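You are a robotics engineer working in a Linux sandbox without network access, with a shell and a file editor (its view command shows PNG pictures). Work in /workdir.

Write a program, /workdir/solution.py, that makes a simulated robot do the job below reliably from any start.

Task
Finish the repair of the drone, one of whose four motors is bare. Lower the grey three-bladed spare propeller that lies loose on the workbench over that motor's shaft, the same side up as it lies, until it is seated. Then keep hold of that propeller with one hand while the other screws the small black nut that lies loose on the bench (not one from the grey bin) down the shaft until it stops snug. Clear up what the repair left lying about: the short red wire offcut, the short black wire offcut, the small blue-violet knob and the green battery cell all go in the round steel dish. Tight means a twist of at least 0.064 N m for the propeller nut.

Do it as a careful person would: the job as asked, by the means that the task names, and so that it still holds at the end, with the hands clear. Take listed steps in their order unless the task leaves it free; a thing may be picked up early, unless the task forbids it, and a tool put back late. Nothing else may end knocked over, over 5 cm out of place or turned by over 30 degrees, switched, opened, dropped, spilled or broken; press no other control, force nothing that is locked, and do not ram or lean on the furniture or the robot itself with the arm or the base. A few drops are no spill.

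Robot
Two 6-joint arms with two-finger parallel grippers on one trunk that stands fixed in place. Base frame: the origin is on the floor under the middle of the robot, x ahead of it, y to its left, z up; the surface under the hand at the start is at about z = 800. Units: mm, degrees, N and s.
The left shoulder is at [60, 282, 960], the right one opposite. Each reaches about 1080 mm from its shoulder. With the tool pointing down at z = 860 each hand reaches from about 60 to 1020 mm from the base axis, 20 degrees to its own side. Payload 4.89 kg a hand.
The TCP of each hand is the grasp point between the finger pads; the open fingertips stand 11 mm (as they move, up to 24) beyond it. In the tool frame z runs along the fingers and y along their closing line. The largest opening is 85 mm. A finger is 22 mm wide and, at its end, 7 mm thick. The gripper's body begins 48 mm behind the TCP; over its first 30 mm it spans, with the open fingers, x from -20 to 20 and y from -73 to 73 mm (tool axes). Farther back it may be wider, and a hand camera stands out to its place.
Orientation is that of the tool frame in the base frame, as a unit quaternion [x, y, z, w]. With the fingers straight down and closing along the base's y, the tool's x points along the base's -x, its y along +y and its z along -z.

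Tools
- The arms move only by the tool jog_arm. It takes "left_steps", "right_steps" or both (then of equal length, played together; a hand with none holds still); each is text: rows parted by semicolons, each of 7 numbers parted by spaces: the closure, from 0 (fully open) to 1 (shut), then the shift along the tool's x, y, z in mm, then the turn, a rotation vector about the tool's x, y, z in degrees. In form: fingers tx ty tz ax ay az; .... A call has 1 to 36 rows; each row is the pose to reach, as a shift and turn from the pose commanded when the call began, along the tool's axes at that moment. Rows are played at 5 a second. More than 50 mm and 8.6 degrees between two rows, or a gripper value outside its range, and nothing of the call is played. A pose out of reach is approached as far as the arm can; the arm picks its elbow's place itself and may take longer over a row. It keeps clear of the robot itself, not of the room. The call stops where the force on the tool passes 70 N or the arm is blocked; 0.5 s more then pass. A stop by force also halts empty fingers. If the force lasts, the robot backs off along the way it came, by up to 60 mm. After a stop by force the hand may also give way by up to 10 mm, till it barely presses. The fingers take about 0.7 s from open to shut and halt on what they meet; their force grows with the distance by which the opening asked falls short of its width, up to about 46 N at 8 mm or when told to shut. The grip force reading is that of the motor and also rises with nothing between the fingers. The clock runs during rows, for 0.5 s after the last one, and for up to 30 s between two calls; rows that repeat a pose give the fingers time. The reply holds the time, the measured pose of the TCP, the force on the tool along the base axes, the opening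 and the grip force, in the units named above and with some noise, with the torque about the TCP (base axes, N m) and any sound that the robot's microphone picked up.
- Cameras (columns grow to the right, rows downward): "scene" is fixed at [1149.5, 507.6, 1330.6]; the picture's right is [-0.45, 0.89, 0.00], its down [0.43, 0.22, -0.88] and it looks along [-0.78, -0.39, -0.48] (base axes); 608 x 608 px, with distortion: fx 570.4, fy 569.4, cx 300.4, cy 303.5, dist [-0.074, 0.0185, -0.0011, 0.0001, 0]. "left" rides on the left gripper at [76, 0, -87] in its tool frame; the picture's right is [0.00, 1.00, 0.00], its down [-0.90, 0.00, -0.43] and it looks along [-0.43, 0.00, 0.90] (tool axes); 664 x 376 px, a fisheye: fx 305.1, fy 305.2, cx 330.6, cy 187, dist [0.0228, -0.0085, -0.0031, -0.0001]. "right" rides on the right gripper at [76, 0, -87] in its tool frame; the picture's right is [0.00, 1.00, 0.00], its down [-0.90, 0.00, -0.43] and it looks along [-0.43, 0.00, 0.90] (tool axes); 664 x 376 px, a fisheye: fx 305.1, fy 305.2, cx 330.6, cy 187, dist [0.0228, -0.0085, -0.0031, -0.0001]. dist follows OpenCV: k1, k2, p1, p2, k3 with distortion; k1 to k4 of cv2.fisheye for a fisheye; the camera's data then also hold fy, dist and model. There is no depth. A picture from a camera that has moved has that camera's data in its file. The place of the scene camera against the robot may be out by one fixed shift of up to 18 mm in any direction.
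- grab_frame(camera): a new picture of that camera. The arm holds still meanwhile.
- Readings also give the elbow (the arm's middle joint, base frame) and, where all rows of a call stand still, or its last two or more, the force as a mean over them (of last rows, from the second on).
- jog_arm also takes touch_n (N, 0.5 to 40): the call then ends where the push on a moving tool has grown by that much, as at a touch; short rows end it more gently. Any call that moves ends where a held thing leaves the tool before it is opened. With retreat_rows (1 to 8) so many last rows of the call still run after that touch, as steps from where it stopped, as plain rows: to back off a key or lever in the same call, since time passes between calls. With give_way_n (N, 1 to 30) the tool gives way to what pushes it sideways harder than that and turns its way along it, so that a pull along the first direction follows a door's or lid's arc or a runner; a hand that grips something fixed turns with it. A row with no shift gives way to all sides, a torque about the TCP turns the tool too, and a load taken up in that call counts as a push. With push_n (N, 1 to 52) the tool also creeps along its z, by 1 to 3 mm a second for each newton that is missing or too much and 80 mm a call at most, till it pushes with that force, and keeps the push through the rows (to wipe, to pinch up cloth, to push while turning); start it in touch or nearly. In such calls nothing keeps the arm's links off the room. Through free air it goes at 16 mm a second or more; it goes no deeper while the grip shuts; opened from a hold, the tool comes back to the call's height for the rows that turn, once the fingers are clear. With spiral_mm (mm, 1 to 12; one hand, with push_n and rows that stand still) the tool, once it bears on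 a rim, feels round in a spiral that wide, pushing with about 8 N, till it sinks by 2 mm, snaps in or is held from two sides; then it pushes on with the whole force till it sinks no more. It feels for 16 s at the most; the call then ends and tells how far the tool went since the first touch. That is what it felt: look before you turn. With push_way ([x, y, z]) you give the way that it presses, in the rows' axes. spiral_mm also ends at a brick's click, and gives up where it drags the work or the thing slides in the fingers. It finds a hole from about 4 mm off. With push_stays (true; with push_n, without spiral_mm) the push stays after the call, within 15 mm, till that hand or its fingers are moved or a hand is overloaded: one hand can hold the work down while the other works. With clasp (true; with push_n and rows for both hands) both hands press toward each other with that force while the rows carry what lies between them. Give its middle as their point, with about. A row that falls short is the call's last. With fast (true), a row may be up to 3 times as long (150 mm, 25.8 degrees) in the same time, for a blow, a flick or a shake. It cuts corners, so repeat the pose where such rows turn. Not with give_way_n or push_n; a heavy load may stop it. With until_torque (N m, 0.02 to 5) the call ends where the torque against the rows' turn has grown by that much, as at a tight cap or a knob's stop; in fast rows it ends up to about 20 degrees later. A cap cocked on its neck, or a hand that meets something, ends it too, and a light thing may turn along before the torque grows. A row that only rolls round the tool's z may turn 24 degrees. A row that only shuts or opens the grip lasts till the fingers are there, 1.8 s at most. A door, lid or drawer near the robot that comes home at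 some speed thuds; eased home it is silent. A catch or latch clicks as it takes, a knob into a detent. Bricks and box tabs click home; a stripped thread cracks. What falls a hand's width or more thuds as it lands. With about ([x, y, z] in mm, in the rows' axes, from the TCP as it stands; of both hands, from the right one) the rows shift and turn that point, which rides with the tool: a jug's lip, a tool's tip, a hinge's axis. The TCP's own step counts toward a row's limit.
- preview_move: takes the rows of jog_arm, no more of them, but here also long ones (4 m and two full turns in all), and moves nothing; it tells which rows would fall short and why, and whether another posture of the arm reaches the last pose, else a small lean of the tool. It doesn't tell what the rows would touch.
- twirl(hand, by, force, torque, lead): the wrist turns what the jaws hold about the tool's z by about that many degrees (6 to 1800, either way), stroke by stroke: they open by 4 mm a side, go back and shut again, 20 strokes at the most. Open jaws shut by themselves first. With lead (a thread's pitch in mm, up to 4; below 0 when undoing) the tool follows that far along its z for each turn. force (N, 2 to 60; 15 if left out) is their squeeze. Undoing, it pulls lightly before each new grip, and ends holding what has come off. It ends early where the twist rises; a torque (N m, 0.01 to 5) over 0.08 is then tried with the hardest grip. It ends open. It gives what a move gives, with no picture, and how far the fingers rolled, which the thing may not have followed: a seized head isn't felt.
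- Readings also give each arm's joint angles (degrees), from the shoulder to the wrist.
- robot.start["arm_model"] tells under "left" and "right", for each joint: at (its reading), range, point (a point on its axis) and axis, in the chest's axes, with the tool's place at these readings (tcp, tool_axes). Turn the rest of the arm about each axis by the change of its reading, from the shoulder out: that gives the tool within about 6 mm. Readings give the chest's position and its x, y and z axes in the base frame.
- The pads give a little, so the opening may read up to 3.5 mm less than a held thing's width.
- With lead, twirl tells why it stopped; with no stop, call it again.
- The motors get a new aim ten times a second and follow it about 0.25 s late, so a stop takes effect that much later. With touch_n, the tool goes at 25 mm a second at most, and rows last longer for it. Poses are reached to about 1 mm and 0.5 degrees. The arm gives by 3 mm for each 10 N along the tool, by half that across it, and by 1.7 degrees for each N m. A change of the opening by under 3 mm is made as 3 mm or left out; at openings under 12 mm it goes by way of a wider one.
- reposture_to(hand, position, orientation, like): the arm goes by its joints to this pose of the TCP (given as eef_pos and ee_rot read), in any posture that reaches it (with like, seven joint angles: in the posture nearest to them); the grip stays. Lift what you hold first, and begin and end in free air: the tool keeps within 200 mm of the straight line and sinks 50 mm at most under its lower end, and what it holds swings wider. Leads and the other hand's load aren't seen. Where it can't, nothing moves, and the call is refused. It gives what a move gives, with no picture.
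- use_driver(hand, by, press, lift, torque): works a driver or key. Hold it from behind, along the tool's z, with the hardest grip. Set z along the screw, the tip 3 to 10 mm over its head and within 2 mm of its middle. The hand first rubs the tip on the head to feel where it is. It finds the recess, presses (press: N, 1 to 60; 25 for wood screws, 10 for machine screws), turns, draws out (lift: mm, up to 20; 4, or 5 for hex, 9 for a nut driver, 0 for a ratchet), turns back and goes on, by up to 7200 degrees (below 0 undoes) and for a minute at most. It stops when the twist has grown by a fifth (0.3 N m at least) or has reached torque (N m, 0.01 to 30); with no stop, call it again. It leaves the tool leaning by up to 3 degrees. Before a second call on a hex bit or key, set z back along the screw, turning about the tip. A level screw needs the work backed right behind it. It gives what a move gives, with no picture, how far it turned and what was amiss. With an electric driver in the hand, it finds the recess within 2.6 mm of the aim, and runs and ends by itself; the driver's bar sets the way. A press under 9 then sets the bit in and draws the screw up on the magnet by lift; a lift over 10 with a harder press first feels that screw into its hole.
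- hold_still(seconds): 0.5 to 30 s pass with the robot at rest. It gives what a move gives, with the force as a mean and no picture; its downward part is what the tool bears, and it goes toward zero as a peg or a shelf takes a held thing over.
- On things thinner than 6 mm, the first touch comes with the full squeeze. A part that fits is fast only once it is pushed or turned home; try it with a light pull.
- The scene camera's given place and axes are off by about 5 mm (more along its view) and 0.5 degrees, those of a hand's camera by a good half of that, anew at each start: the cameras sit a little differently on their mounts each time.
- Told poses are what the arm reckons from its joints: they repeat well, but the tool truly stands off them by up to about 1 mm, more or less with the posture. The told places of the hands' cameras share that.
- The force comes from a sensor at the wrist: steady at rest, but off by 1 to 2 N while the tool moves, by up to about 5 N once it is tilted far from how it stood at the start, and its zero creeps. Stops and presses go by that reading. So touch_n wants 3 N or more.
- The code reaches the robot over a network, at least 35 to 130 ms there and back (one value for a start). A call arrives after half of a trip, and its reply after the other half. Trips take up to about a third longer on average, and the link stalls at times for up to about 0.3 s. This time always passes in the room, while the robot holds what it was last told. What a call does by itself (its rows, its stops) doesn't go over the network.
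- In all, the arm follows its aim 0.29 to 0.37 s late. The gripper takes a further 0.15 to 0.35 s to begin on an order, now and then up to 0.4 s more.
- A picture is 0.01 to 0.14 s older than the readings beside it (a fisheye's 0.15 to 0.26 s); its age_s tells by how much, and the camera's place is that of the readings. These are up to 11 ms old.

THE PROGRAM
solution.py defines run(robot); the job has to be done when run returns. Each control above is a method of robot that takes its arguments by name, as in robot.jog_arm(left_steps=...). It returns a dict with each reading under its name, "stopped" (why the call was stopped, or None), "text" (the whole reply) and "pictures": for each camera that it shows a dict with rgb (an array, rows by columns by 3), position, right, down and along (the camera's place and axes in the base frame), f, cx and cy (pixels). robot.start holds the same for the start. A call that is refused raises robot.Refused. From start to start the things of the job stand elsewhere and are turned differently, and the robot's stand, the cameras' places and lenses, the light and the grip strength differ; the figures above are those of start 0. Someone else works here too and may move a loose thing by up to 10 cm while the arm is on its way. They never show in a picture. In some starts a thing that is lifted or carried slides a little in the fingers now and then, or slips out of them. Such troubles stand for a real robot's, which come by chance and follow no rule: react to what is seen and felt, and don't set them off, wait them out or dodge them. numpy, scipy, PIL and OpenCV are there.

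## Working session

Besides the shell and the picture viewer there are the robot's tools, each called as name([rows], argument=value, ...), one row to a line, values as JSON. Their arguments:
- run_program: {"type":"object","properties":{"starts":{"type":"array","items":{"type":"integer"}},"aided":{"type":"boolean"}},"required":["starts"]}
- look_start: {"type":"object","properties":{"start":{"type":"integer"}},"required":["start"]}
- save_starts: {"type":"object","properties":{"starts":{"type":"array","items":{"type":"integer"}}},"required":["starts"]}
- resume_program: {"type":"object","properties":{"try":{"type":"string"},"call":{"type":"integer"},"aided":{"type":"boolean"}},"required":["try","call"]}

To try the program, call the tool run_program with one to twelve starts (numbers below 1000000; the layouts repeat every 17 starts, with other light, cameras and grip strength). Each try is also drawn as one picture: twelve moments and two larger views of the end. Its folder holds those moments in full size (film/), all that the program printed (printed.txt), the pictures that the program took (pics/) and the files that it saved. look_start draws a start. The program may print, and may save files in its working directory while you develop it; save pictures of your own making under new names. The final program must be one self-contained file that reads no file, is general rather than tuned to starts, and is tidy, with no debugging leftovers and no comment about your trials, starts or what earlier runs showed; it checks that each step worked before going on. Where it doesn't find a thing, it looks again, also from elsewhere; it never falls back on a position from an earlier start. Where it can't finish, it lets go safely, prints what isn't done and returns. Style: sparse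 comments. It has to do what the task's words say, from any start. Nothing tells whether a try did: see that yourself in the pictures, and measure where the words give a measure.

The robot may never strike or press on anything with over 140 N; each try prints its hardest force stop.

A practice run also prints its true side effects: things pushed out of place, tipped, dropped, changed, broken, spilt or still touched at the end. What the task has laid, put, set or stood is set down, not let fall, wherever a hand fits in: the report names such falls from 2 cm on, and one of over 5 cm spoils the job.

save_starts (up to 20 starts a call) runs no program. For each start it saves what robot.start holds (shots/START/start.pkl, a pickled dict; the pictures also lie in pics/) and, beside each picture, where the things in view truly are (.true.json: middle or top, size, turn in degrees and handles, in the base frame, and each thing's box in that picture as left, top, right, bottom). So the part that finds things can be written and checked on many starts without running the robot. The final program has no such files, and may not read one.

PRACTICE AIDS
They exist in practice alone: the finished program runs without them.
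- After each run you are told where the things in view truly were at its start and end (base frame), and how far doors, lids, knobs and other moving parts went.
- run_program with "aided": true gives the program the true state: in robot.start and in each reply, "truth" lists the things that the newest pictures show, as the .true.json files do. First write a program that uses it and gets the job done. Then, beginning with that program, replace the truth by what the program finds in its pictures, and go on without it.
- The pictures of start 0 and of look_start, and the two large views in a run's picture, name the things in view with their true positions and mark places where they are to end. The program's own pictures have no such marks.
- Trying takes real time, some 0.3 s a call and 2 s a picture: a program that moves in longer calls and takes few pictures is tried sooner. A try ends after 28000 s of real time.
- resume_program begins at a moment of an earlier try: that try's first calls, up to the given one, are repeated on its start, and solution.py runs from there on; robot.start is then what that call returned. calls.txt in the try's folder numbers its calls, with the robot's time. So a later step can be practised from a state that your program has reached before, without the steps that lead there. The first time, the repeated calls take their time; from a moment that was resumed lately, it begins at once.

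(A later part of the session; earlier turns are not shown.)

run_program(starts=[1,5,29], aided=true)

```text
start 1: the program ran to its end; ended at 178 s after 92 calls; force stops 0; side effects: none; picture: runs/018_start1/film.png
truly, at the start (base frame, mm): drone motor middle [802.0, 77.0, 859.0], turned to 0.0 degrees (shut 0.0, open 360.0); clockwise spare propeller middle [517.0, 402.0, 805.0], turned -157.0 degrees; lithium cell middle [494.0, -18.0, 809.0], turned -81.0 degrees; steel parts dish middle [538.0, -263.0, 815.0], turned -100.0 degrees; control knob middle [600.0, -68.0, 810.0], turned 84.0 degrees; wire offcut middle [565.0, 54.0, 802.0], turned -4.0 degrees; wire offcut middle [704.0, -142.0, 802.0], turned -94.0 degrees; masking tape middle [540.0, 220.0, 812.0], turned -180.0 degrees; deep kit box catch middle [686.0, -254.0, 854.0], turned to 90.0 degrees (shut 0.0, open 90.0); pitch stick middle [738.0, 364.0, 861.0], turned to 0.0 degrees (shut -28.0, open 28.0); deep kit box catch middle [651.0, -334.0, 854.0], turned to 90.0 degrees (shut 0.0, open 90.0); servo plug middle [666.0, -338.0, 857.0], turned 167.0 degrees; propeller nut middle [751.0, -110.0, 879.0], turned -180.0 degrees; radio power switch middle [734.0, 414.0, 846.0], slid to -0.0 (shut 0.0, open 8.0); joystick module middle [712.0, -294.0, 851.0], turned 67.0 degrees; anticlockwise propeller middle [742.0, -97.0, 873.0], turned -180.0 degrees
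truly, at the end (base frame, mm): drone motor middle [802.0, 77.0, 859.0], turned to 0.0 degrees (shut 0.0, open 360.0); clockwise spare propeller middle [517.0, 402.0, 805.0], turned -157.0 degrees; lithium cell middle [494.0, -18.0, 809.0], turned -81.0 degrees; steel parts dish middle [538.0, -263.0, 815.0], turned -100.0 degrees; control knob middle [600.0, -68.0, 810.0], turned 84.0 degrees; wire offcut middle [576.0, 48.0, 802.0], turned 40.0 degrees; wire offcut middle [704.0, -142.0, 802.0], turned -94.0 degrees; propeller nut middle [620.0, 50.0, 803.0], turned 180.0 degrees; masking tape middle [540.0, 220.0, 812.0], turned -180.0 degrees; propeller nut middle [751.0, -110.0, 879.0], turned -180.0 degrees; anticlockwise propeller middle [742.0, -97.0, 873.0], turned -180.0 degrees; drone motor middle [751.0, -110.0, 859.0], turned to -0.0 degrees (shut 0.0, open 360.0); test probe middle [756.0, 165.0, 805.0], turned 177.0 degrees; pitch stick middle [738.0, 364.0, 861.0], turned to 0.0 degrees (shut -28.0, open 28.0); test probe middle [766.0, 221.0, 805.0], turned 174.0 degrees; radio power switch middle [734.0, 414.0, 846.0], slid to -0.0 (shut 0.0, open 8.0)
truly, parts that move: drone motor turns from 0 (shut) to 360 (open) degrees: 0 at the start, 0 to 0 on the way, 0 at the end; deep kit box catch turns from 0 (shut) to 90 (open) degrees: 90 at the start, 90 to 90 on the way, 90 at the end; pitch stick turns from -28 (shut) to 28 (open) degrees: 0 at the start, 0 to 0 on the way, 0 at the end; deep kit box catch turns from 0 (shut) to 90 (open) degrees: 90 at the start, 90 to 90 on the way, 90 at the end; radio power switch slides from 0 (shut) to 8 (open) mm: -0 at the start, -0 to -0 on the way, -0 at the end; drone motor turns from 0 (shut) to 360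 (open) degrees: 0 at the start, 0 to 0 on the way, 0 at the end; throttle stick turns from -28 (shut) to 28 (open) degrees: -28 at the start, -28 to -28 on the way, -28 at the end; drone motor turns from 0 (shut) to 360 (open) degrees: -0 at the start, -0 to -0 on the way, -0 at the end
(0, 17) touch 0.4 op [4.5, 4.5, 4.5, 4.5, 4.5] dz 0.2 tilt 0 clock 26.3
(15, 12) touch 0.2 op [4.5, 4.5, 4.5, 4.5, 4.5] dz -0.3 tilt 0 clock 54.9
(30, 12) touch 0.2 op [4.5, 4.5, 4.5, 4.5, 4.5] dz -0.1 tilt 1 clock 84.3
(0, 13) touch 0.4 op [4.5, 4.5, 4.5, 4.5, 4.5] dz -0.1 tilt 0 clock 113.8
(30, 0) touch 0.6 op [4.5, 4.5, 4.5, 4.5, 4.5] dz 0.6 tilt 1 clock 142.9
(0, 0) touch 0.2 op [6.5, 6.5, 6.5, 4.5, 4.5] dz -6.7 tilt 87 clock 171.8
real 379.2959740161896 start 2524.4241371154785

start 5: the program ran to its end; ended at 177 s after 92 calls; force stops 0; side effects: none; picture: runs/018_start5/film.png
truly, at the start (base frame, mm): drone motor middle [702.0, 77.0, 859.0], turned to 0.0 degrees (shut 0.0, open 360.0); clockwise spare propeller middle [420.0, 389.0, 805.0], turned 169.0 degrees; lithium cell middle [302.0, -89.0, 809.0], turned -28.0 degrees; steel parts dish middle [382.0, -226.0, 815.0], turned -53.0 degrees; control knob middle [407.0, 14.0, 810.0], turned -27.0 degrees; wire offcut middle [492.0, 31.0, 802.0], turned -81.0 degrees; wire offcut middle [568.0, -61.0, 802.0], turned -134.0 degrees; masking tape middle [440.0, 220.0, 812.0], turned -180.0 degrees; propeller nut middle [651.0, -110.0, 879.0], turned -180.0 degrees; pitch stick middle [638.0, 364.0, 861.0], turned to 0.0 degrees (shut -28.0, open 28.0); deep kit box catch middle [586.0, -254.0, 854.0], turned to 90.0 degrees (shut 0.0, open 90.0); anticlockwise propeller middle [642.0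, -97.0, 873.0], turned -180.0 degrees; drone motor middle [651.0, -110.0, 859.0], turned to -0.0 degrees (shut 0.0, open 360.0); joystick module middle [612.0, -294.0, 851.0], turned 67.0 degrees; deep kit box catch middle [551.0, -334.0, 854.0], turned to 90.0 degrees (shut 0.0, open 90.0); servo plug middle [566.0, -338.0, 857.0], turned 167.0 degrees
truly, at the end (base frame, mm): drone motor middle [702.0, 77.0, 859.0], turned to 0.0 degrees (shut 0.0, open 360.0); clockwise spare propeller middle [420.0, 389.0, 805.0], turned 169.0 degrees; lithium cell middle [302.0, -89.0, 809.0], turned -28.0 degrees; steel parts dish middle [382.0, -226.0, 815.0], turned -53.0 degrees; control knob middle [407.0, 14.0, 810.0], turned -27.0 degrees; wire offcut middle [485.0, 25.0, 802.0], turned -30.0 degrees; wire offcut middle [568.0, -61.0, 802.0], turned -134.0 degrees; propeller nut middle [520.0, 50.0, 803.0], turned 180.0 degrees; masking tape middle [440.0, 220.0, 812.0], turned -180.0 degrees; propeller nut middle [651.0, -110.0, 879.0], turned -180.0 degrees; anticlockwise propeller middle [642.0, -97.0, 873.0], turned -180.0 degrees; drone motor middle [651.0, -110.0, 859.0], turned to -0.0 degrees (shut 0.0, open 360.0); test probe middle [656.0, 165.0, 805.0], turned 177.0 degrees; test probe middle [666.0, 221.0, 805.0], turned 174.0 degrees; glass fuse middle [546.0, 300.0, 802.0], turned -90.0 degrees; pitch stick middle [638.0, 364.0, 861.0], turned to 0.0 degrees (shut -28.0, open 28.0)
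truly, parts that move: drone motor turns from 0 (shut) to 360 (open) degrees: 0 at the start, 0 to 0 on the way, 0 at the end; pitch stick turns from -28 (shut) to 28 (open) degrees: 0 at the start, 0 to 0 on the way, 0 at the end; deep kit box catch turns from 0 (shut) to 90 (open) degrees: 90 at the start, 90 to 90 on the way, 90 at the end; drone motor turns from 0 (shut) to 360 (open) degrees: -0 at the start, -0 to -0 on the way, -0 at the end; deep kit box catch turns from 0 (shut) to 90 (open) degrees: 90 at the start, 90 to 90 on the way, 90 at the end; deep kit box catch turns from 0 (shut) to 90 (open) degrees: 90 at the start, 90 to 90 on the way, 90 at the end
(0, 17) touch 0.0 op [4.4, 4.4, 4.4, 4.4, 4.4] dz -0.3 tilt 4 clock 27.7
(15, 12) touch -0.1 op [4.4, 4.4, 4.4, 4.4, 4.4] dz 0.0 tilt 1 clock 56.3
(30, 12) touch 0.1 op [4.4, 4.4, 4.4, 4.4, 4.4] dz 0.1 tilt 14 clock 85.6
(0, 13) touch 0.2 op [4.4, 4.4, 4.4, 4.4, 4.4] dz -0.1 tilt 1 clock 113.9
(30, 0) touch -0.1 op [4.4, 4.4, 4.4, 4.4, 4.4] dz 0.3 tilt 6 clock 143.0
(0, 0) touch 0.2 op [6.4, 6.4, 6.4, 6.4, 6.4] dz -0.3 tilt 1 clock 172.0
real 362.0035545825958 start 2526.9551589488983

start 29: the program ran to its end; ended at 182 s after 92 calls; force stops 0; side effects: none; picture: runs/018_start29/film.png
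truly, at the start (base frame, mm): drone motor middle [702.0, 27.0, 859.0], turned to 0.0 degrees (shut 0.0, open 360.0); clockwise spare propeller middle [372.0, 435.0, 805.0], turned 158.0 degrees; lithium cell middle [309.0, -16.0, 809.0], turned -27.0 degrees; steel parts dish middle [396.0, -252.0, 815.0], turned -165.0 degrees; control knob middle [474.0, -70.0, 810.0], turned 121.0 degrees; wire offcut middle [413.0, 21.0, 802.0], turned -130.0 degrees; wire offcut middle [533.0, -40.0, 802.0], turned 57.0 degrees; propeller nut middle [651.0, -160.0, 879.0], turned -180.0 degrees; anticlockwise propeller middle [642.0, -147.0, 873.0], turned -180.0 degrees; drone motor middle [651.0, -160.0, 859.0], turned to -0.0 degrees (shut 0.0, open 360.0); deep kit box catch middle [586.0, -304.0, 854.0], turned to 90.0 degrees (shut 0.0, open 90.0); joystick module middle [612.0, -344.0, 851.0], turned 67.0 degrees; sensor board middle [631.0, -288.0, 833.0], turned -113.0 degrees; thumb stick middle [625.0, -350.0, 851.0], turned to -0.0 degrees (shut -25.0, open 25.0); deep kit box catch middle [551.0, -384.0, 854.0], turned to 90.0 degrees (shut 0.0, open 90.0); servo plug middle [566.0, -388.0, 857.0], turned 167.0 degrees
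truly, at the end (base frame, mm): drone motor middle [702.0, 27.0, 859.0], turned to 0.0 degrees (shut 0.0, open 360.0); clockwise spare propeller middle [372.0, 435.0, 805.0], turned 158.0 degrees; lithium cell middle [309.0, -16.0, 809.0], turned -27.0 degrees; steel parts dish middle [396.0, -252.0, 815.0], turned -165.0 degrees; control knob middle [474.0, -70.0, 810.0], turned 121.0 degrees; wire offcut middle [409.0, 29.0, 802.0], turned -176.0 degrees; wire offcut middle [533.0, -40.0, 802.0], turned 57.0 degrees; propeller nut middle [520.0, 0.0, 803.0], turned 180.0 degrees; masking tape middle [440.0, 170.0, 812.0], turned -180.0 degrees; glass fuse middle [546.0, 250.0, 802.0], turned -90.0 degrees; test probe middle [656.0, 115.0, 805.0], turned 177.0 degrees; propeller nut middle [651.0, -160.0, 879.0], turned -180.0 degrees; anticlockwise propeller middle [642.0, -147.0, 873.0], turned -180.0 degrees; drone motor middle [651.0, -160.0, 859.0], turned to -0.0 degrees (shut 0.0, open 360.0); pitch stick middle [638.0, 314.0, 861.0], turned to 0.0 degrees (shut -28.0, open 28.0); test probe middle [666.0, 171.0, 805.0], turned 174.0 degrees
truly, parts that move: drone motor turns from 0 (shut) to 360 (open) degrees: 0 at the start, 0 to 0 on the way, 0 at the end; drone motor turns from 0 (shut) to 360 (open) degrees: -0 at the start, -0 to -0 on the way, -0 at the end; deep kit box catch turns from 0 (shut) to 90 (open) degrees: 90 at the start, 90 to 90 on the way, 90 at the end; thumb stick turns from -25 (shut) to 25 (open) degrees: -0 at the start, -0 to -0 on the way, -0 at the end; deep kit box catch turns from 0 (shut) to 90 (open) degrees: 90 at the start, 90 to 90 on the way, 90 at the end; pitch stick turns from -28 (shut) to 28 (open) degrees: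 0 at the start, 0 to 0 on the way, 0 at the end; radio power switch slides from 0 (shut) to 8 (open) mm: -0 at the start, -0 to -0 on the way, -0 at the end; deep kit box catch turns from 0 (shut) to 90 (open) degrees: 90 at the start, 90 to 90 on the way, 90 at the end
(0, 17) touch -0.5 op [4.4, 4.4, 4.4, 4.4, 4.4] dz 0.2 tilt 4 clock 27.5
(15, 12) touch -0.7 op [4.4, 4.4, 4.4, 4.4, 4.4] dz -0.6 tilt 0 clock 58.3
(30, 12) touch -0.5 op [4.4, 4.4, 4.4, 4.4, 4.4] dz -0.4 tilt 2 clock 85.3
(0, 13) touch -0.8 op [4.4, 4.4, 4.4, 4.4, 4.4] dz -0.4 tilt 0 clock 115.3
(30, 0) touch -0.5 op [4.4, 4.4, 4.4, 4.4, 4.4] dz -0.5 tilt 0 clock 145.7
(0, 0) touch -0.7 op [6.4, 6.4, 6.4, 6.4, 6.4] dz 0.4 tilt 8 clock 176.2
real 378.81212854385376 start 2526.6647658348083
```

View /workdir/v/a.png

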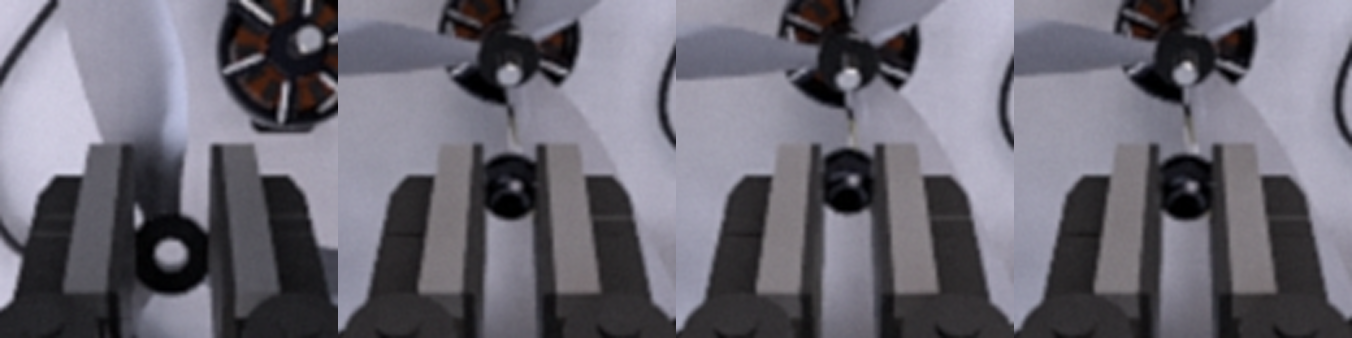

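```bash
cd /workdir && cat src/a_head.py src/b_see.py && cat src/build.sh
```

```text
"""Fits the spare propeller and its nut to the drone, then clears the leftovers into the dish."""
import itertools
from collections import namedtuple
from functools import cached_property

import cv2
import numpy as np
from scipy import ndimage, optimize
from scipy.spatial.transform import Rotation

BENCH = 800.0
UP = np.array([0.0, 0.0, 1.0])
MOTOR_TOP = BENCH + 67.5
SHAFT_TOP = BENCH + 84.5
HUB_HEIGHT = 8.0
DISH_RIM = BENCH + 30.0
DISH_RADIUS = 64.0
DISH_FLOOR = BENCH + 1.5
FLOOR_RADIUS = 56.0

Kind = namedtuple('Kind', 'colour height length thickness')
KINDS = {
    'nut': Kind('dark', 2.0, (7, 16), (5.5, 13)),
    'red wire': Kind('red', 2.3, (32, 50), (3, 8.5)),
    'black wire': Kind('dark', 2.3, (32, 50), (3, 8.5)),
    'knob': Kind('violet', 9.0, (15, 36), (14, 27)),
    'cell': Kind('green', 9.0, (54, 82), (13, 27)),
}
Sighting = namedtuple('Sighting', 'place angle score')


class Trouble(Exception):
    """A step cannot go on."""


class Slipped(Trouble):
    """The hand has lost what it held."""


def heading(degrees):
    a = np.radians(degrees)
    return np.stack([np.cos(a), np.sin(a), np.zeros_like(a)], -1)


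def bearing(vector):
    return float(np.degrees(np.arctan2(vector[1], vector[0])))


def wrap(degrees, period=360.0):
    return (degrees + period / 2) % period - period / 2


def at_height(place, z):
    return np.array([place[0], place[1], z], float)


def apart(a, b):
    return float(np.hypot(a[0] - b[0], a[1] - b[1]))


def pointing_down(yaw=0.0, lean=0.0):
    """Tool axes, fingers down; lean tips the wrist away from the camera's side."""
    turn = Rotation.from_euler('z', yaw, degrees=True).as_matrix()
    tip = Rotation.from_euler('y', lean, degrees=True).as_matrix()
    return turn @ np.diag([-1.0, 1.0, -1.0]) @ tip


# ---------------------------------------------------------------- seeing

class View:
    """A picture from a hand camera. mount corrects the camera's told place and axes."""

    def __init__(self, picture, mount):
        self.picture = picture
        told = Rotation.from_matrix(np.array([picture[k] for k in ('right', 'down', 'along')]).T).as_matrix()
        self.origin = np.array(picture['position']) + told @ mount[:3]
        self.axes = told @ Rotation.from_rotvec(mount[3:], degrees=True).as_matrix()
        height = self.origin[2] - BENCH
        self.half = 1.1 * height
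        self.step = self.half / 300
        self.centre = self.origin + 0.3 * height * self.axes[:, 2]

    def pixel(self, points):
        p = self.picture
        q = (points - self.origin) @ self.axes
        r = np.hypot(q[..., 0], q[..., 1]) + 1e-9
        t = np.arctan2(r, q[..., 2])
        t = t * np.polyval([*p['dist'][::-1], 1.0], t * t)
        return q[..., :2] * (t / r)[..., None] * [p['f'], p['fy']] + [p['cx'], p['cy']]

    def slide(self, points, z):
        """Where the lines of sight through the points cross the height z."""
        rays = points - self.origin
        return self.origin + rays * ((z - self.origin[2]) / rays[..., 2:])

    def plan(self, centre, half, step, z):
        """The picture as a plan at the height z (rows along x), and where it holds anything."""
        ticks = np.arange(-half, half + 1e-6, step)
        x, y = np.meshgrid(centre[0] + ticks, centre[1] + ticks, indexing='ij')
        uv = self.pixel(np.stack([x, y, np.full_like(x, z)], -1)).astype(np.float32)
        rgb = np.asarray(self.picture['rgb'])
        seen = ((uv > 2) & (uv < np.array(rgb.shape[1::-1]) - 3)).all(-1)
        image = cv2.remap(rgb, uv[..., 0], uv[..., 1], cv2.INTER_CUBIC, borderMode=cv2.BORDER_REPLICATE)
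        return image.astype(np.float32), seen

    def grey(self, centre, half, step, z):
        return self.plan(centre, half, step, z)[0].mean(2)

    @cached_property
    def tint(self):
        """The plan of the bench with colours as shares of the bare bench's; 0 out of view."""
        image, seen = self.plan(self.centre, self.half, self.step, BENCH)
        image = cv2.GaussianBlur(image, (0, 0), 0.7)
        light = image.mean(2)
        usual = np.median(image[seen & (light >= np.percentile(light[seen], 55))], axis=0)
        share = image / usual
        smooth = cv2.morphologyEx(share.mean(2), cv2.MORPH_GRADIENT, np.ones((7, 7))) < 0.13
        bare = (seen & smooth & (share.min(2) > 0.6) & (np.ptp(share, axis=2) < 0.12)).astype(np.float32)
        spread = 15 / self.step
        weight = cv2.GaussianBlur(bare, (0, 0), spread)[..., None] + 0.002
        local = (cv2.GaussianBlur(share * bare[..., None], (0, 0), spread) + 0.002) / weight
        return share / local * seen[..., None]

    @cached_property
    def colours(self):
        r, g, b = np.moveaxis(self.tint, 2, 0)
        return {
            'red': r - np.maximum(g, b) > 0.14,
            'green': (g - r > 0.14) & (g - b > 0.04),
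            'violet': (b - np.maximum(r, g) > 0.16) & (np.abs(g - r) < 0.35 * (b - r)),
            'dark': (self.tint.max(2) < 0.62) & (np.ptp(self.tint, axis=2) < 0.16),
        }

    @cached_property
    def open_bench(self):
        """Distance to the edge of the bare bench; below 0 where the bench is hidden."""
        light = cv2.GaussianBlur(self.tint.mean(2), (0, 0), 1.0)
        relief = cv2.morphologyEx(light, cv2.MORPH_GRADIENT, np.ones((3, 3)))
        taken = (relief > 0.055) | (np.abs(light - 1) > 0.2) | (np.ptp(self.tint, axis=2) > 0.12)
        taken = cv2.morphologyEx(patches(taken, 40 / self.step ** 2), cv2.MORPH_CLOSE, disc(7 / self.step))
        taken = 1 - patches(taken == 0, 3000 / self.step ** 2)
        return (cv2.distanceTransform(1 - taken, cv2.DIST_L2, 3)
                - cv2.distanceTransform(taken, cv2.DIST_L2, 3)) * self.step

    def room(self, points):
        """Free room round points that have bare bench behind them."""
        cells = (self.slide(points, BENCH)[..., :2] - self.centre[:2] + self.half) / self.step
        room = ndimage.map_coordinates(self.open_bench, np.moveaxis(cells, -1, 0), order=1, cval=-50)
        nearness = (self.origin[2] - points[..., 2]) / (self.origin[2] - BENCH)
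        return np.where(nearness > 0.1, room * nearness, -50)

    def place_of(self, cell, z):
        return self.slide(at_height(self.centre[:2] - self.half + np.asarray(cell) * self.step, BENCH), z)

    def steep(self, place):
        return apart(place, self.origin) < self.origin[2] - place[2]

    def things(self, name):
        """Blobs of this kind's colour and size that lie by themselves on the bench."""
        kind = KINDS[name]
        mask = cv2.morphologyEx(self.colours[kind.colour].astype(np.uint8), cv2.MORPH_CLOSE,
                                disc(1.5 / self.step))
        count, labels, stats, _ = cv2.connectedComponentsWithStats(mask)
        plain = (np.abs(self.tint.mean(2) - 1) < 0.25) & (np.ptp(self.tint, axis=2) < 0.12)
        found = []
        for k in range(1, count):
            if not 30 < stats[k, cv2.CC_STAT_AREA] * self.step ** 2 < 2200:
                continue
            blob = ndimage.binary_fill_holes(labels == k)
            cells = np.argwhere(blob)
            axis = np.linalg.eigh(np.cov(cells.T))[1][:, 1]
            length = (np.ptp(cells @ axis) + 1) * self.step
            thickness = len(cells) * self.step ** 2 / length
            place = self.place_of(cells.mean(0), BENCH + kind.height)
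            if (kind.length[0] < length < kind.length[1] and kind.thickness[0] < thickness < kind.thickness[1]
                    and self.steep(place)):
                away = cv2.distanceTransform((~blob).astype(np.uint8), cv2.DIST_L2, 3) * self.step
                alone = plain[(away > 3) & (away < 10)].mean()
                if alone > 0.6:
                    found.append(Sighting(place, bearing(axis), alone))
        return found


def disc(radius):
    n = 2 * max(1, int(round(radius))) + 1
    return cv2.getStructuringElement(cv2.MORPH_ELLIPSE, (n, n))


def patches(mask, least):
    """The parts of a mask that have at least so many cells."""
    _, labels, stats, _ = cv2.connectedComponentsWithStats(mask.astype(np.uint8))
    return (mask & (stats[labels, cv2.CC_STAT_AREA] >= least)).astype(np.uint8)


def square(half, step):
    ticks = np.arange(-int(half / step), int(half / step) + 1) * step
    return np.meshgrid(ticks, ticks, indexing='ij')


def correlate(image, kernel):
    return cv2.filter2D(image.astype(np.float32), -1, kernel.astype(np.float32))


def summit(scores, centre, half, step, z):
    """The best place within half of the middle of a square map of scores, and its score."""
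    rim = int(round((len(scores) - 1) / 2 - half / step))
    inner = scores[rim:-rim, rim:-rim]
    i, j = np.array(np.unravel_index(np.argmax(inner), inner.shape)) + rim
    top = scores[i, j]
    sides = np.array([[scores[i - 1, j], scores[i + 1, j]], [scores[i, j - 1], scores[i, j + 1]]])
    nudge = 0.5 * (sides[:, 0] - sides[:, 1]) / np.minimum(sides.sum(1) - 2 * top, -1e-9)
    cell = np.array([i, j]) + np.clip(nudge, -1, 1) - (len(scores) - 1) / 2
    return at_height(centre[:2] + cell * step, z), float(top)


def slopes(view, centre, half, step, z, faint):
    """Brightness gradients as complex numbers, levelled to about 1 where well above faint."""
    image, seen = view.plan(centre, half, step, z)
    gx, gy = np.gradient(cv2.GaussianBlur(image.mean(2), (0, 0), 1.0) / step)
    return (gx + 1j * gy) / (np.hypot(gx, gy) + faint) * seen


def doubled(field):
    return field * field / (np.abs(field) + 1e-9)


def agreement(field, kernel):
    return correlate(field.real, kernel.real) + correlate(field.imag, kernel.imag)


def find_circles(view, centre, half, rings, step=0.2, faint=20):
    """Edges on one upright axis, each (radius, z, 1 if brighter outside, -1 if darker, 0 if either)."""
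    reach = max(ring[0] for ring in rings) + 6 * step
    x, y = square(reach, step)
    outward = np.exp(1j * np.arctan2(y, x))
    scores = 0
    for radius, z, sign in rings:
        field = slopes(view, centre, half + reach, step, z, faint)
        band = np.exp(-0.5 * ((np.hypot(x, y) - radius) / (1.5 * step)) ** 2)
        kernel = outward * band / band.sum()
        scores += sign * agreement(field, kernel) if sign else agreement(doubled(field), doubled(kernel))
    place, score = summit(scores / len(rings), centre, half, step, rings[0][1])
    return Sighting(place, 0.0, score)


def find_rotor(views, centre, half, z, step=2.0):
    """The outline of three blades at the height z."""
    field = sum(doubled(slopes(view, centre, half + 90, step, z, 3)) for view in views) / len(views)
    x, y = square(86, step)
    best = Sighting(centre, 0.0, -1.0)
    for angle in np.arange(0, 120, 1.25 * step):
        scores = []
        for blade in np.radians(angle + np.array([0, 120, 240])):
            along, across = x * np.cos(blade) + y * np.sin(blade), y * np.cos(blade) - x * np.sin(blade)
            edge = np.abs(across) - np.interp(along, [20, 35, 55, 80], [7.5, 8.7, 8, 6])
            outline = np.exp(-0.5 * (edge / 1.3) ** 2) * ((along > 20) & (along < 80))
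            scores.append(agreement(field, -np.exp(2j * blade) * outline / outline.sum()))
        place, score = summit((np.mean(scores, 0) + np.min(scores, 0)) / 2, centre, half, step, z)
        if score > best.score:
            best = Sighting(place, float(angle), score)
    return best


def find_spokes(view, centre, half, step=0.3):
    """The six bright spokes on top of a bare motor."""
    image, seen = view.plan(centre, half + 20, step, MOTOR_TOP)
    light = image.mean(2) / np.percentile(np.asarray(view.picture['rgb']), 75)
    light = np.minimum(light, 1.0) * seen
    x, y = square(19, step)
    best = Sighting(centre, 0.0, -1.0)
    for angle in np.arange(0, 60, 10 * step):
        scores = 0
        for spoke in np.radians(angle + np.arange(0, 360, 60)):
            along, across = x * np.cos(spoke) + y * np.sin(spoke), y * np.cos(spoke) - x * np.sin(spoke)
            ridge = (1 - (across / 0.9) ** 2) * np.exp(-0.5 * (across / 0.9) ** 2) * ((along > 7.5) & (along < 15))
            ridge -= np.abs(ridge) * ridge.sum() / np.abs(ridge).sum()
            scores += np.sqrt(np.maximum(correlate(light, ridge / np.abs(ridge).sum()), 0)) / 6
        place, score = summit(scores, centre, half, step, MOTOR_TOP)
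        if score > best.score:
            best = Sighting(place, float(angle), score)
    return best


def find_dish(view, centre, half):
    return find_circles(view, centre, half, [(DISH_RADIUS, DISH_RIM, 0), (FLOOR_RADIUS, DISH_FLOOR, 0)], 1.0, 5)


def find_hub(view, centre, half, faint=20):
    return find_circles(view, centre, half, [(6.85, centre[2], 0), (2.5, centre[2], 0)], faint=faint)


def find_shaft_top(view, centre, half):
    return find_circles(view, centre, half, [(2.4, SHAFT_TOP, -1)], faint=60)


def spot(view, name, near, within):
    """The named thing, if the view shows it that near to a place."""
    if name in KINDS:
        found = [thing for thing in view.things(name) if apart(thing.place, near) < within]
        return min(found, key=lambda thing: apart(thing.place, near), default=None)
    if name == 'motor':
        best, least = find_spokes(view, near, within, 0.3 if within < 30 else 0.6), 0.2
    elif name == 'propeller':
        best, least = find_rotor([view], near, within, BENCH + 5, 1.0 if within < 30 else 2.0), 0.38
    else:
        best, least = find_dish(view, near, within), 0.38
    return best if best.score > least else None


def nut_in_fingers(view, place, axes, depth):
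    """Where along the tool's x the held nut darkens the gap between the pads."""
    x = np.arange(-16, 16, 0.1)
    points = place + np.stack(np.meshgrid(x, [-1.0, 0.0, 1.0], [depth], indexing='ij'), -1)[:, :, 0] @ axes.T
    uv = view.pixel(points).astype(np.float32)
    light = cv2.remap(np.asarray(view.picture['rgb']), uv[..., 0], uv[..., 1], cv2.INTER_CUBIC).mean((1, 2))
    dark = x[light < 0.55 * np.percentile(light, 80)]
    if len(dark) < 50 or np.ptp(dark) > 17:
        return None
    return (dark[0] + dark[-1]) / 2

cd /workdir
if [ "$1" = final ]; then cat src/a_head.py src/b_see.py src/c_move.py src/d_job.py > solution.py
else cat src/a_head.py src/b_see.py src/c_move.py src/d_job.py src/z_dev.py $1 > solution.py; fi
python3 -c "import solution" && rm -rf __pycache__
```

```bash
cd /workdir && cat src/c_move.py src/z_dev.py
```

```text
# ---------------------------------------------------------------- moving

SHOULDERS = {'left': np.array([60.0, 282.0, 960.0]), 'right': np.array([60.0, -282.0, 960.0])}
CRUISE = BENCH + 160
TWIST_LIMIT = 150


def finger_reach(opening):
    return float(np.interp(opening, [0, 13, 25, 40, 60, 85], [24.5, 24.7, 24.3, 23.1, 19.2, 11.0]))


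def hand_points(opening):
    """Points on the outside of the gripper and its camera, in the tool frame."""
    tip, pad, knuckle = finger_reach(opening), opening / 2, 63 + opening / 8
    points = [(x, y, z) for x, z in ((70, -92), (90, -81), (101, -104), (-55, -80)) for y in (-15, 15)]
    for z in (tip, 12, 0, -10, -18, -35, -52, -68, -85):
        wide = np.interp(-z, [10, 18, 68], [pad + 8, pad + 32, knuckle])
        thick = np.interp(-z, [10, 18, 35], [11, 14, 19])
        across = np.linspace(pad, wide, 2 if z > -18 else 4)
        points += [(x, side * y, z) for x in (-thick, 0, thick) for side in (-1, 1) for y in across]
    return np.array(points, float)


class Hand:
    def __init__(self, robot, side, readings):
        self.robot, self.side, self.readings = robot, side, readings
        self.mount = np.zeros(6)
        self.calibrated = False
        self.width = 85.0
        self.held_width = None
        self.taken_at = None
        self.snapped = False

    @property
    def place(self):
        return np.array(self.readings[self.side + '_eef_pos'], float)

    @property
    def axes(self):
        return Rotation.from_quat(self.readings[self.side + '_ee_rot']).as_matrix()

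    @property
    def opening(self):
        return float(self.readings[self.side + '_opening'])

    @property
    def force(self):
        return np.array(self.readings[self.side + '_force'], float)

    def facing(self, place):
        return bearing(place - SHOULDERS[self.side])

    def look(self):
        return View(self.robot.grab_frame(camera=self.side)['pictures'][self.side], self.mount)

    def use(self, tool, **arguments):
        reply = tool(**arguments)
        self.readings.update(reply)
        self.snapped |= any(line.startswith('heard') and 'snap' in line for line in reply['text'].splitlines())
        return reply['stopped']

    def play(self, poses, **options):
        """Runs through poses in the base frame; tells why the call was stopped, if it was."""
        place, axes = self.place, self.axes
        rows = [[1 - self.width / 85, *(axes.T @ (p - place)), *Rotation.from_matrix(axes.T @ a).as_rotvec(degrees=True)]
                for p, a in poses]
        steps = ';'.join(' '.join(f'{value:.3f}' for value in row) for row in rows)
        stopped = self.use(self.robot.jog_arm, **{self.side + '_steps': steps}, **options)
        if self.held_width is not None and self.opening < 0.4 * self.held_width:
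            self.held_width = None
            raise Slipped('it slipped out of the fingers')
        return stopped

    def route(self, start, goal, pace=45):
        """Poses on the straight way between two poses, rolling the way that the wrist can."""
        yaws, leans = [], []
        for place, axes in (start, goal):
            facing = self.facing(place)
            yaws.append(facing + wrap(bearing(axes[:, 1]) - 90 - facing))
            leans.append(Rotation.from_euler('z', -yaws[-1], degrees=True) * Rotation.from_matrix(axes))
        tip, swing, way = (leans[1] * leans[0].inv()).as_rotvec(degrees=True), yaws[1] - yaws[0], goal[0] - start[0]
        count = max(1, int(np.ceil(max(np.linalg.norm(way) / pace, np.hypot(swing, np.linalg.norm(tip)) / 8))))
        return [(start[0] + share * way,
                 (Rotation.from_euler('z', yaws[0] + share * swing, degrees=True)
                  * Rotation.from_rotvec(share * tip, degrees=True) * leans[0]).as_matrix())
                for share in np.arange(1, count + 1) / count]

    def reach(self, place, axes=None, pace=45, **options):
        """Goes straight to a pose, until a stop; tells why it stopped, if it did."""
        goal = place, self.axes if axes is None else axes
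        while True:
            poses = self.route((self.place, self.axes), goal, pace)
            stopped = self.play(poses + poses[-1:] if len(poses) <= 20 else poses[:20], **options)
            if stopped or len(poses) <= 20:
                return stopped
            if np.linalg.norm(self.place - poses[19][0]) > 15:
                raise Trouble('the arm cannot follow')

    def go(self, place, axes=None, pace=45, **options):
        stopped = self.reach(place, axes, pace, **options)
        if np.linalg.norm(self.place - place) > 12 or (stopped and np.linalg.norm(self.place - place) > 3):
            raise Trouble(f'the {self.side} hand did not get there ({stopped or "out of reach"})')

    def nudge(self, shift, rows=3):
        self.play([(self.place + shift, self.axes)] * rows)

    def settle(self, place, axes, within, point=(0, 0, 0)):
        """Brings a point of the tool to a place, each time from above, to take up the joints' play."""
        for gain in (1.0, 0.7, 0.7, 0.6, 0.6, 0.5):
            error = place - self.place - self.axes @ point
            if np.hypot(*error[:2]) < within and abs(error[2]) < 0.6:
                return
            self.play([(self.place + gain * error + lift * UP, axes) for lift in (4, 4, 2, 0, 0)])

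    def rise(self):
        """Draws back along the fingers to the travelling height."""
        if self.place[2] < CRUISE - 5:
            self.go(self.place + self.axes[:, 2] * (CRUISE - self.place[2]) / self.axes[2, 2], pace=25)

    def travel(self, place, axes):
        """Goes over everything on the bench, and comes down along the fingers."""
        self.rise()
        above = place + axes[:, 2] * max(CRUISE - place[2], 0) / axes[2, 2]
        self.go(above, axes)
        if place[2] < CRUISE - 1:
            self.go(place, axes, pace=15)

    def park(self):
        self.travel(np.array([400.0, np.copysign(450, SHOULDERS[self.side][1]), BENCH + 260]), pointing_down())

    def open(self, width):
        self.width, self.held_width = width, None
        self.nudge(0, rows=2)

    def grasp(self, least, most):
        self.width = 0.0
        self.nudge(0)
        if not least < self.opening < most:
            self.open(self.opening + 14)
            raise Trouble('the fingers did not close on it')
        self.held_width, self.taken_at = self.opening, (self.place, self.axes)

    def set_down(self, place, axes):
        """Lowers what is held until it is at the place or touches, and lets go."""
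        self.reach(place + 8 * UP, axes, pace=5, touch_n=7)
        if self.place[2] < place[2] + 11:
            self.reach(place, axes, pace=1.5, touch_n=6)
        if self.place[2] > place[2] + 14:
            raise Trouble('something is in the way')
        self.open(self.opening + 8)

    def back_off(self):
        """Puts back what is held and gets clear."""
        if self.held_width is not None:
            place, axes = self.taken_at
            self.travel(place - 40 * axes[:, 2], axes)
            self.set_down(place + 0.5 * UP, axes)
        self.rise()

    def calibrate(self, marks):
        """Fits the camera's mount so that all marks, (view, place), stand on one upright line."""
        pixels = [view.pixel(place) for view, place in marks]

        def misfit(x):
            errors = [View(view.picture, x[:6]).pixel(at_height(x[6:], place[2])) - uv
                      for (view, place), uv in zip(marks, pixels)]
            return np.concatenate([np.ravel(errors) / 0.4, x[:3] / 2.0, x[3:6] / 0.25])

        start = np.r_[self.mount, np.mean([place[:2] for _, place in marks], 0)]
        fit = optimize.least_squares(misfit, start, loss='soft_l1', f_scale=2.0)
        self.mount, self.calibrated = fit.x[:6], True
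        return fit.x[6:]



# ==== DEV TAIL
import time as _t, functools as _f, traceback as _tb
np.set_printoptions(precision=2, suppress=True, linewidth=200)
_S = {'n': 0, 'truth': [], 'clock': 0}
def _short(x):
    if isinstance(x, Sighting): return f'S({x.place} a{x.angle:.0f} s{x.score:.2f})'
    if isinstance(x, np.ndarray):
        if x.shape == (3, 3): return f'yaw{wrap(bearing(x[:,1])-90):.0f}/lean{np.degrees(np.arcsin(x[2,0])):.0f}'
        return str(x) if x.size < 9 else 'arr'
    if isinstance(x, (tuple, list)): return '(' + ','.join(_short(i) for i in x[:6]) + ')'
    if isinstance(x, (float, np.floating)): return f'{x:.2f}'
    if isinstance(x, (str, int, bool, np.bool_, type(None))): return str(x)
    return '_'
def _log(*a): print(f"[{_S['n']} {_S['clock']:.0f}s]", *a)
def _trace(owner, name, args=True):
    fn = owner[name] if isinstance(owner, dict) else getattr(owner, name)
    @_f.wraps(fn)
    def w(*a, **k):
        r = fn(*a, **k); _log(name, _short([x for x in a if isinstance(x, str)]) if args else '', '->', _short(r)); return r
    owner.__setitem__(name, w) if isinstance(owner, dict) else setattr(owner, name, w)
for _n in ('find_spokes', 'find_rotor', 'find_dish', 'find_hub', 'find_shaft_top', 'nut_in_fingers'): _trace(globals(), _n)
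for _n in ('agreed', 'roomiest', 'aim_hub', 'aim_nut', 'lower_onto_shaft', 'lies_in_dish', 'attempt'): _trace(Job, _n)
_cal = Hand.calibrate
def _c(self, marks):
    r = _cal(self, marks)
    e = [View(v.picture, self.mount).pixel(at_height(r, p[2])) - v.pixel(p) for v, p in marks]
    _log('calibrate', self.side, self.mount, r, 'n', len(marks), 'res', np.abs(e).max().round(2)); return r
Hand.calibrate = _c
_crowd = Job.crowding
def _cr(self, *a, **k):
    r = _crowd(self, *a, **k); _log('crowding min/median/max', _short((r.min(), np.median(r), r.max()))); return r
Job.crowding = _cr
class _Robot:
    def __init__(s, r): s.r = r; s.start = r.start; s.Refused = r.Refused
    def __getattr__(s, name):
        def call(**k):
            r = getattr(s.r, name)(**k); _S['n'] += 1; _S['clock'] = r.get('clock', _S['clock'])
            if r.get('truth') and name == 'grab_frame':
                t = [(q['name'][-9:], *[round(c) for c in q['centre']], q.get('yaw'), q.get('tilt')) for q in r['truth']
                     if any(w in q['name'] for w in ('spare', 'offcut', 'control knob', 'lithium', 'dish', 'propeller'))]
                new = [q for q in t if q not in _S['truth']]; _S['truth'] += new
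                if new: _log('TRUTH', new)
            if name != 'grab_frame':
                h = k.get('hand') or ('left' if 'left_steps' in k else 'right')
                ex = [l for l in r['text'].split('\n') if l and not l.startswith(('left', 'right', 'chest', 'clock'))]
                opt = {a: b for a, b in k.items() if not a.endswith('steps') and a not in ('push_way', 'hand')}
                if ex or opt or r[h + '_eef_pos'][2] < 925:
                    _log(' ', h[0], opt or '', r[h + '_eef_pos'], 'F', r[h + '_force'], 'op', r[h + '_opening'], *ex)
            return r
        return call
def run(robot):
    t0 = _t.time(); Job(_Robot(robot)).run(); print('real', round(_t.time() - t0), 'cpu', round(_t.process_time()))
```

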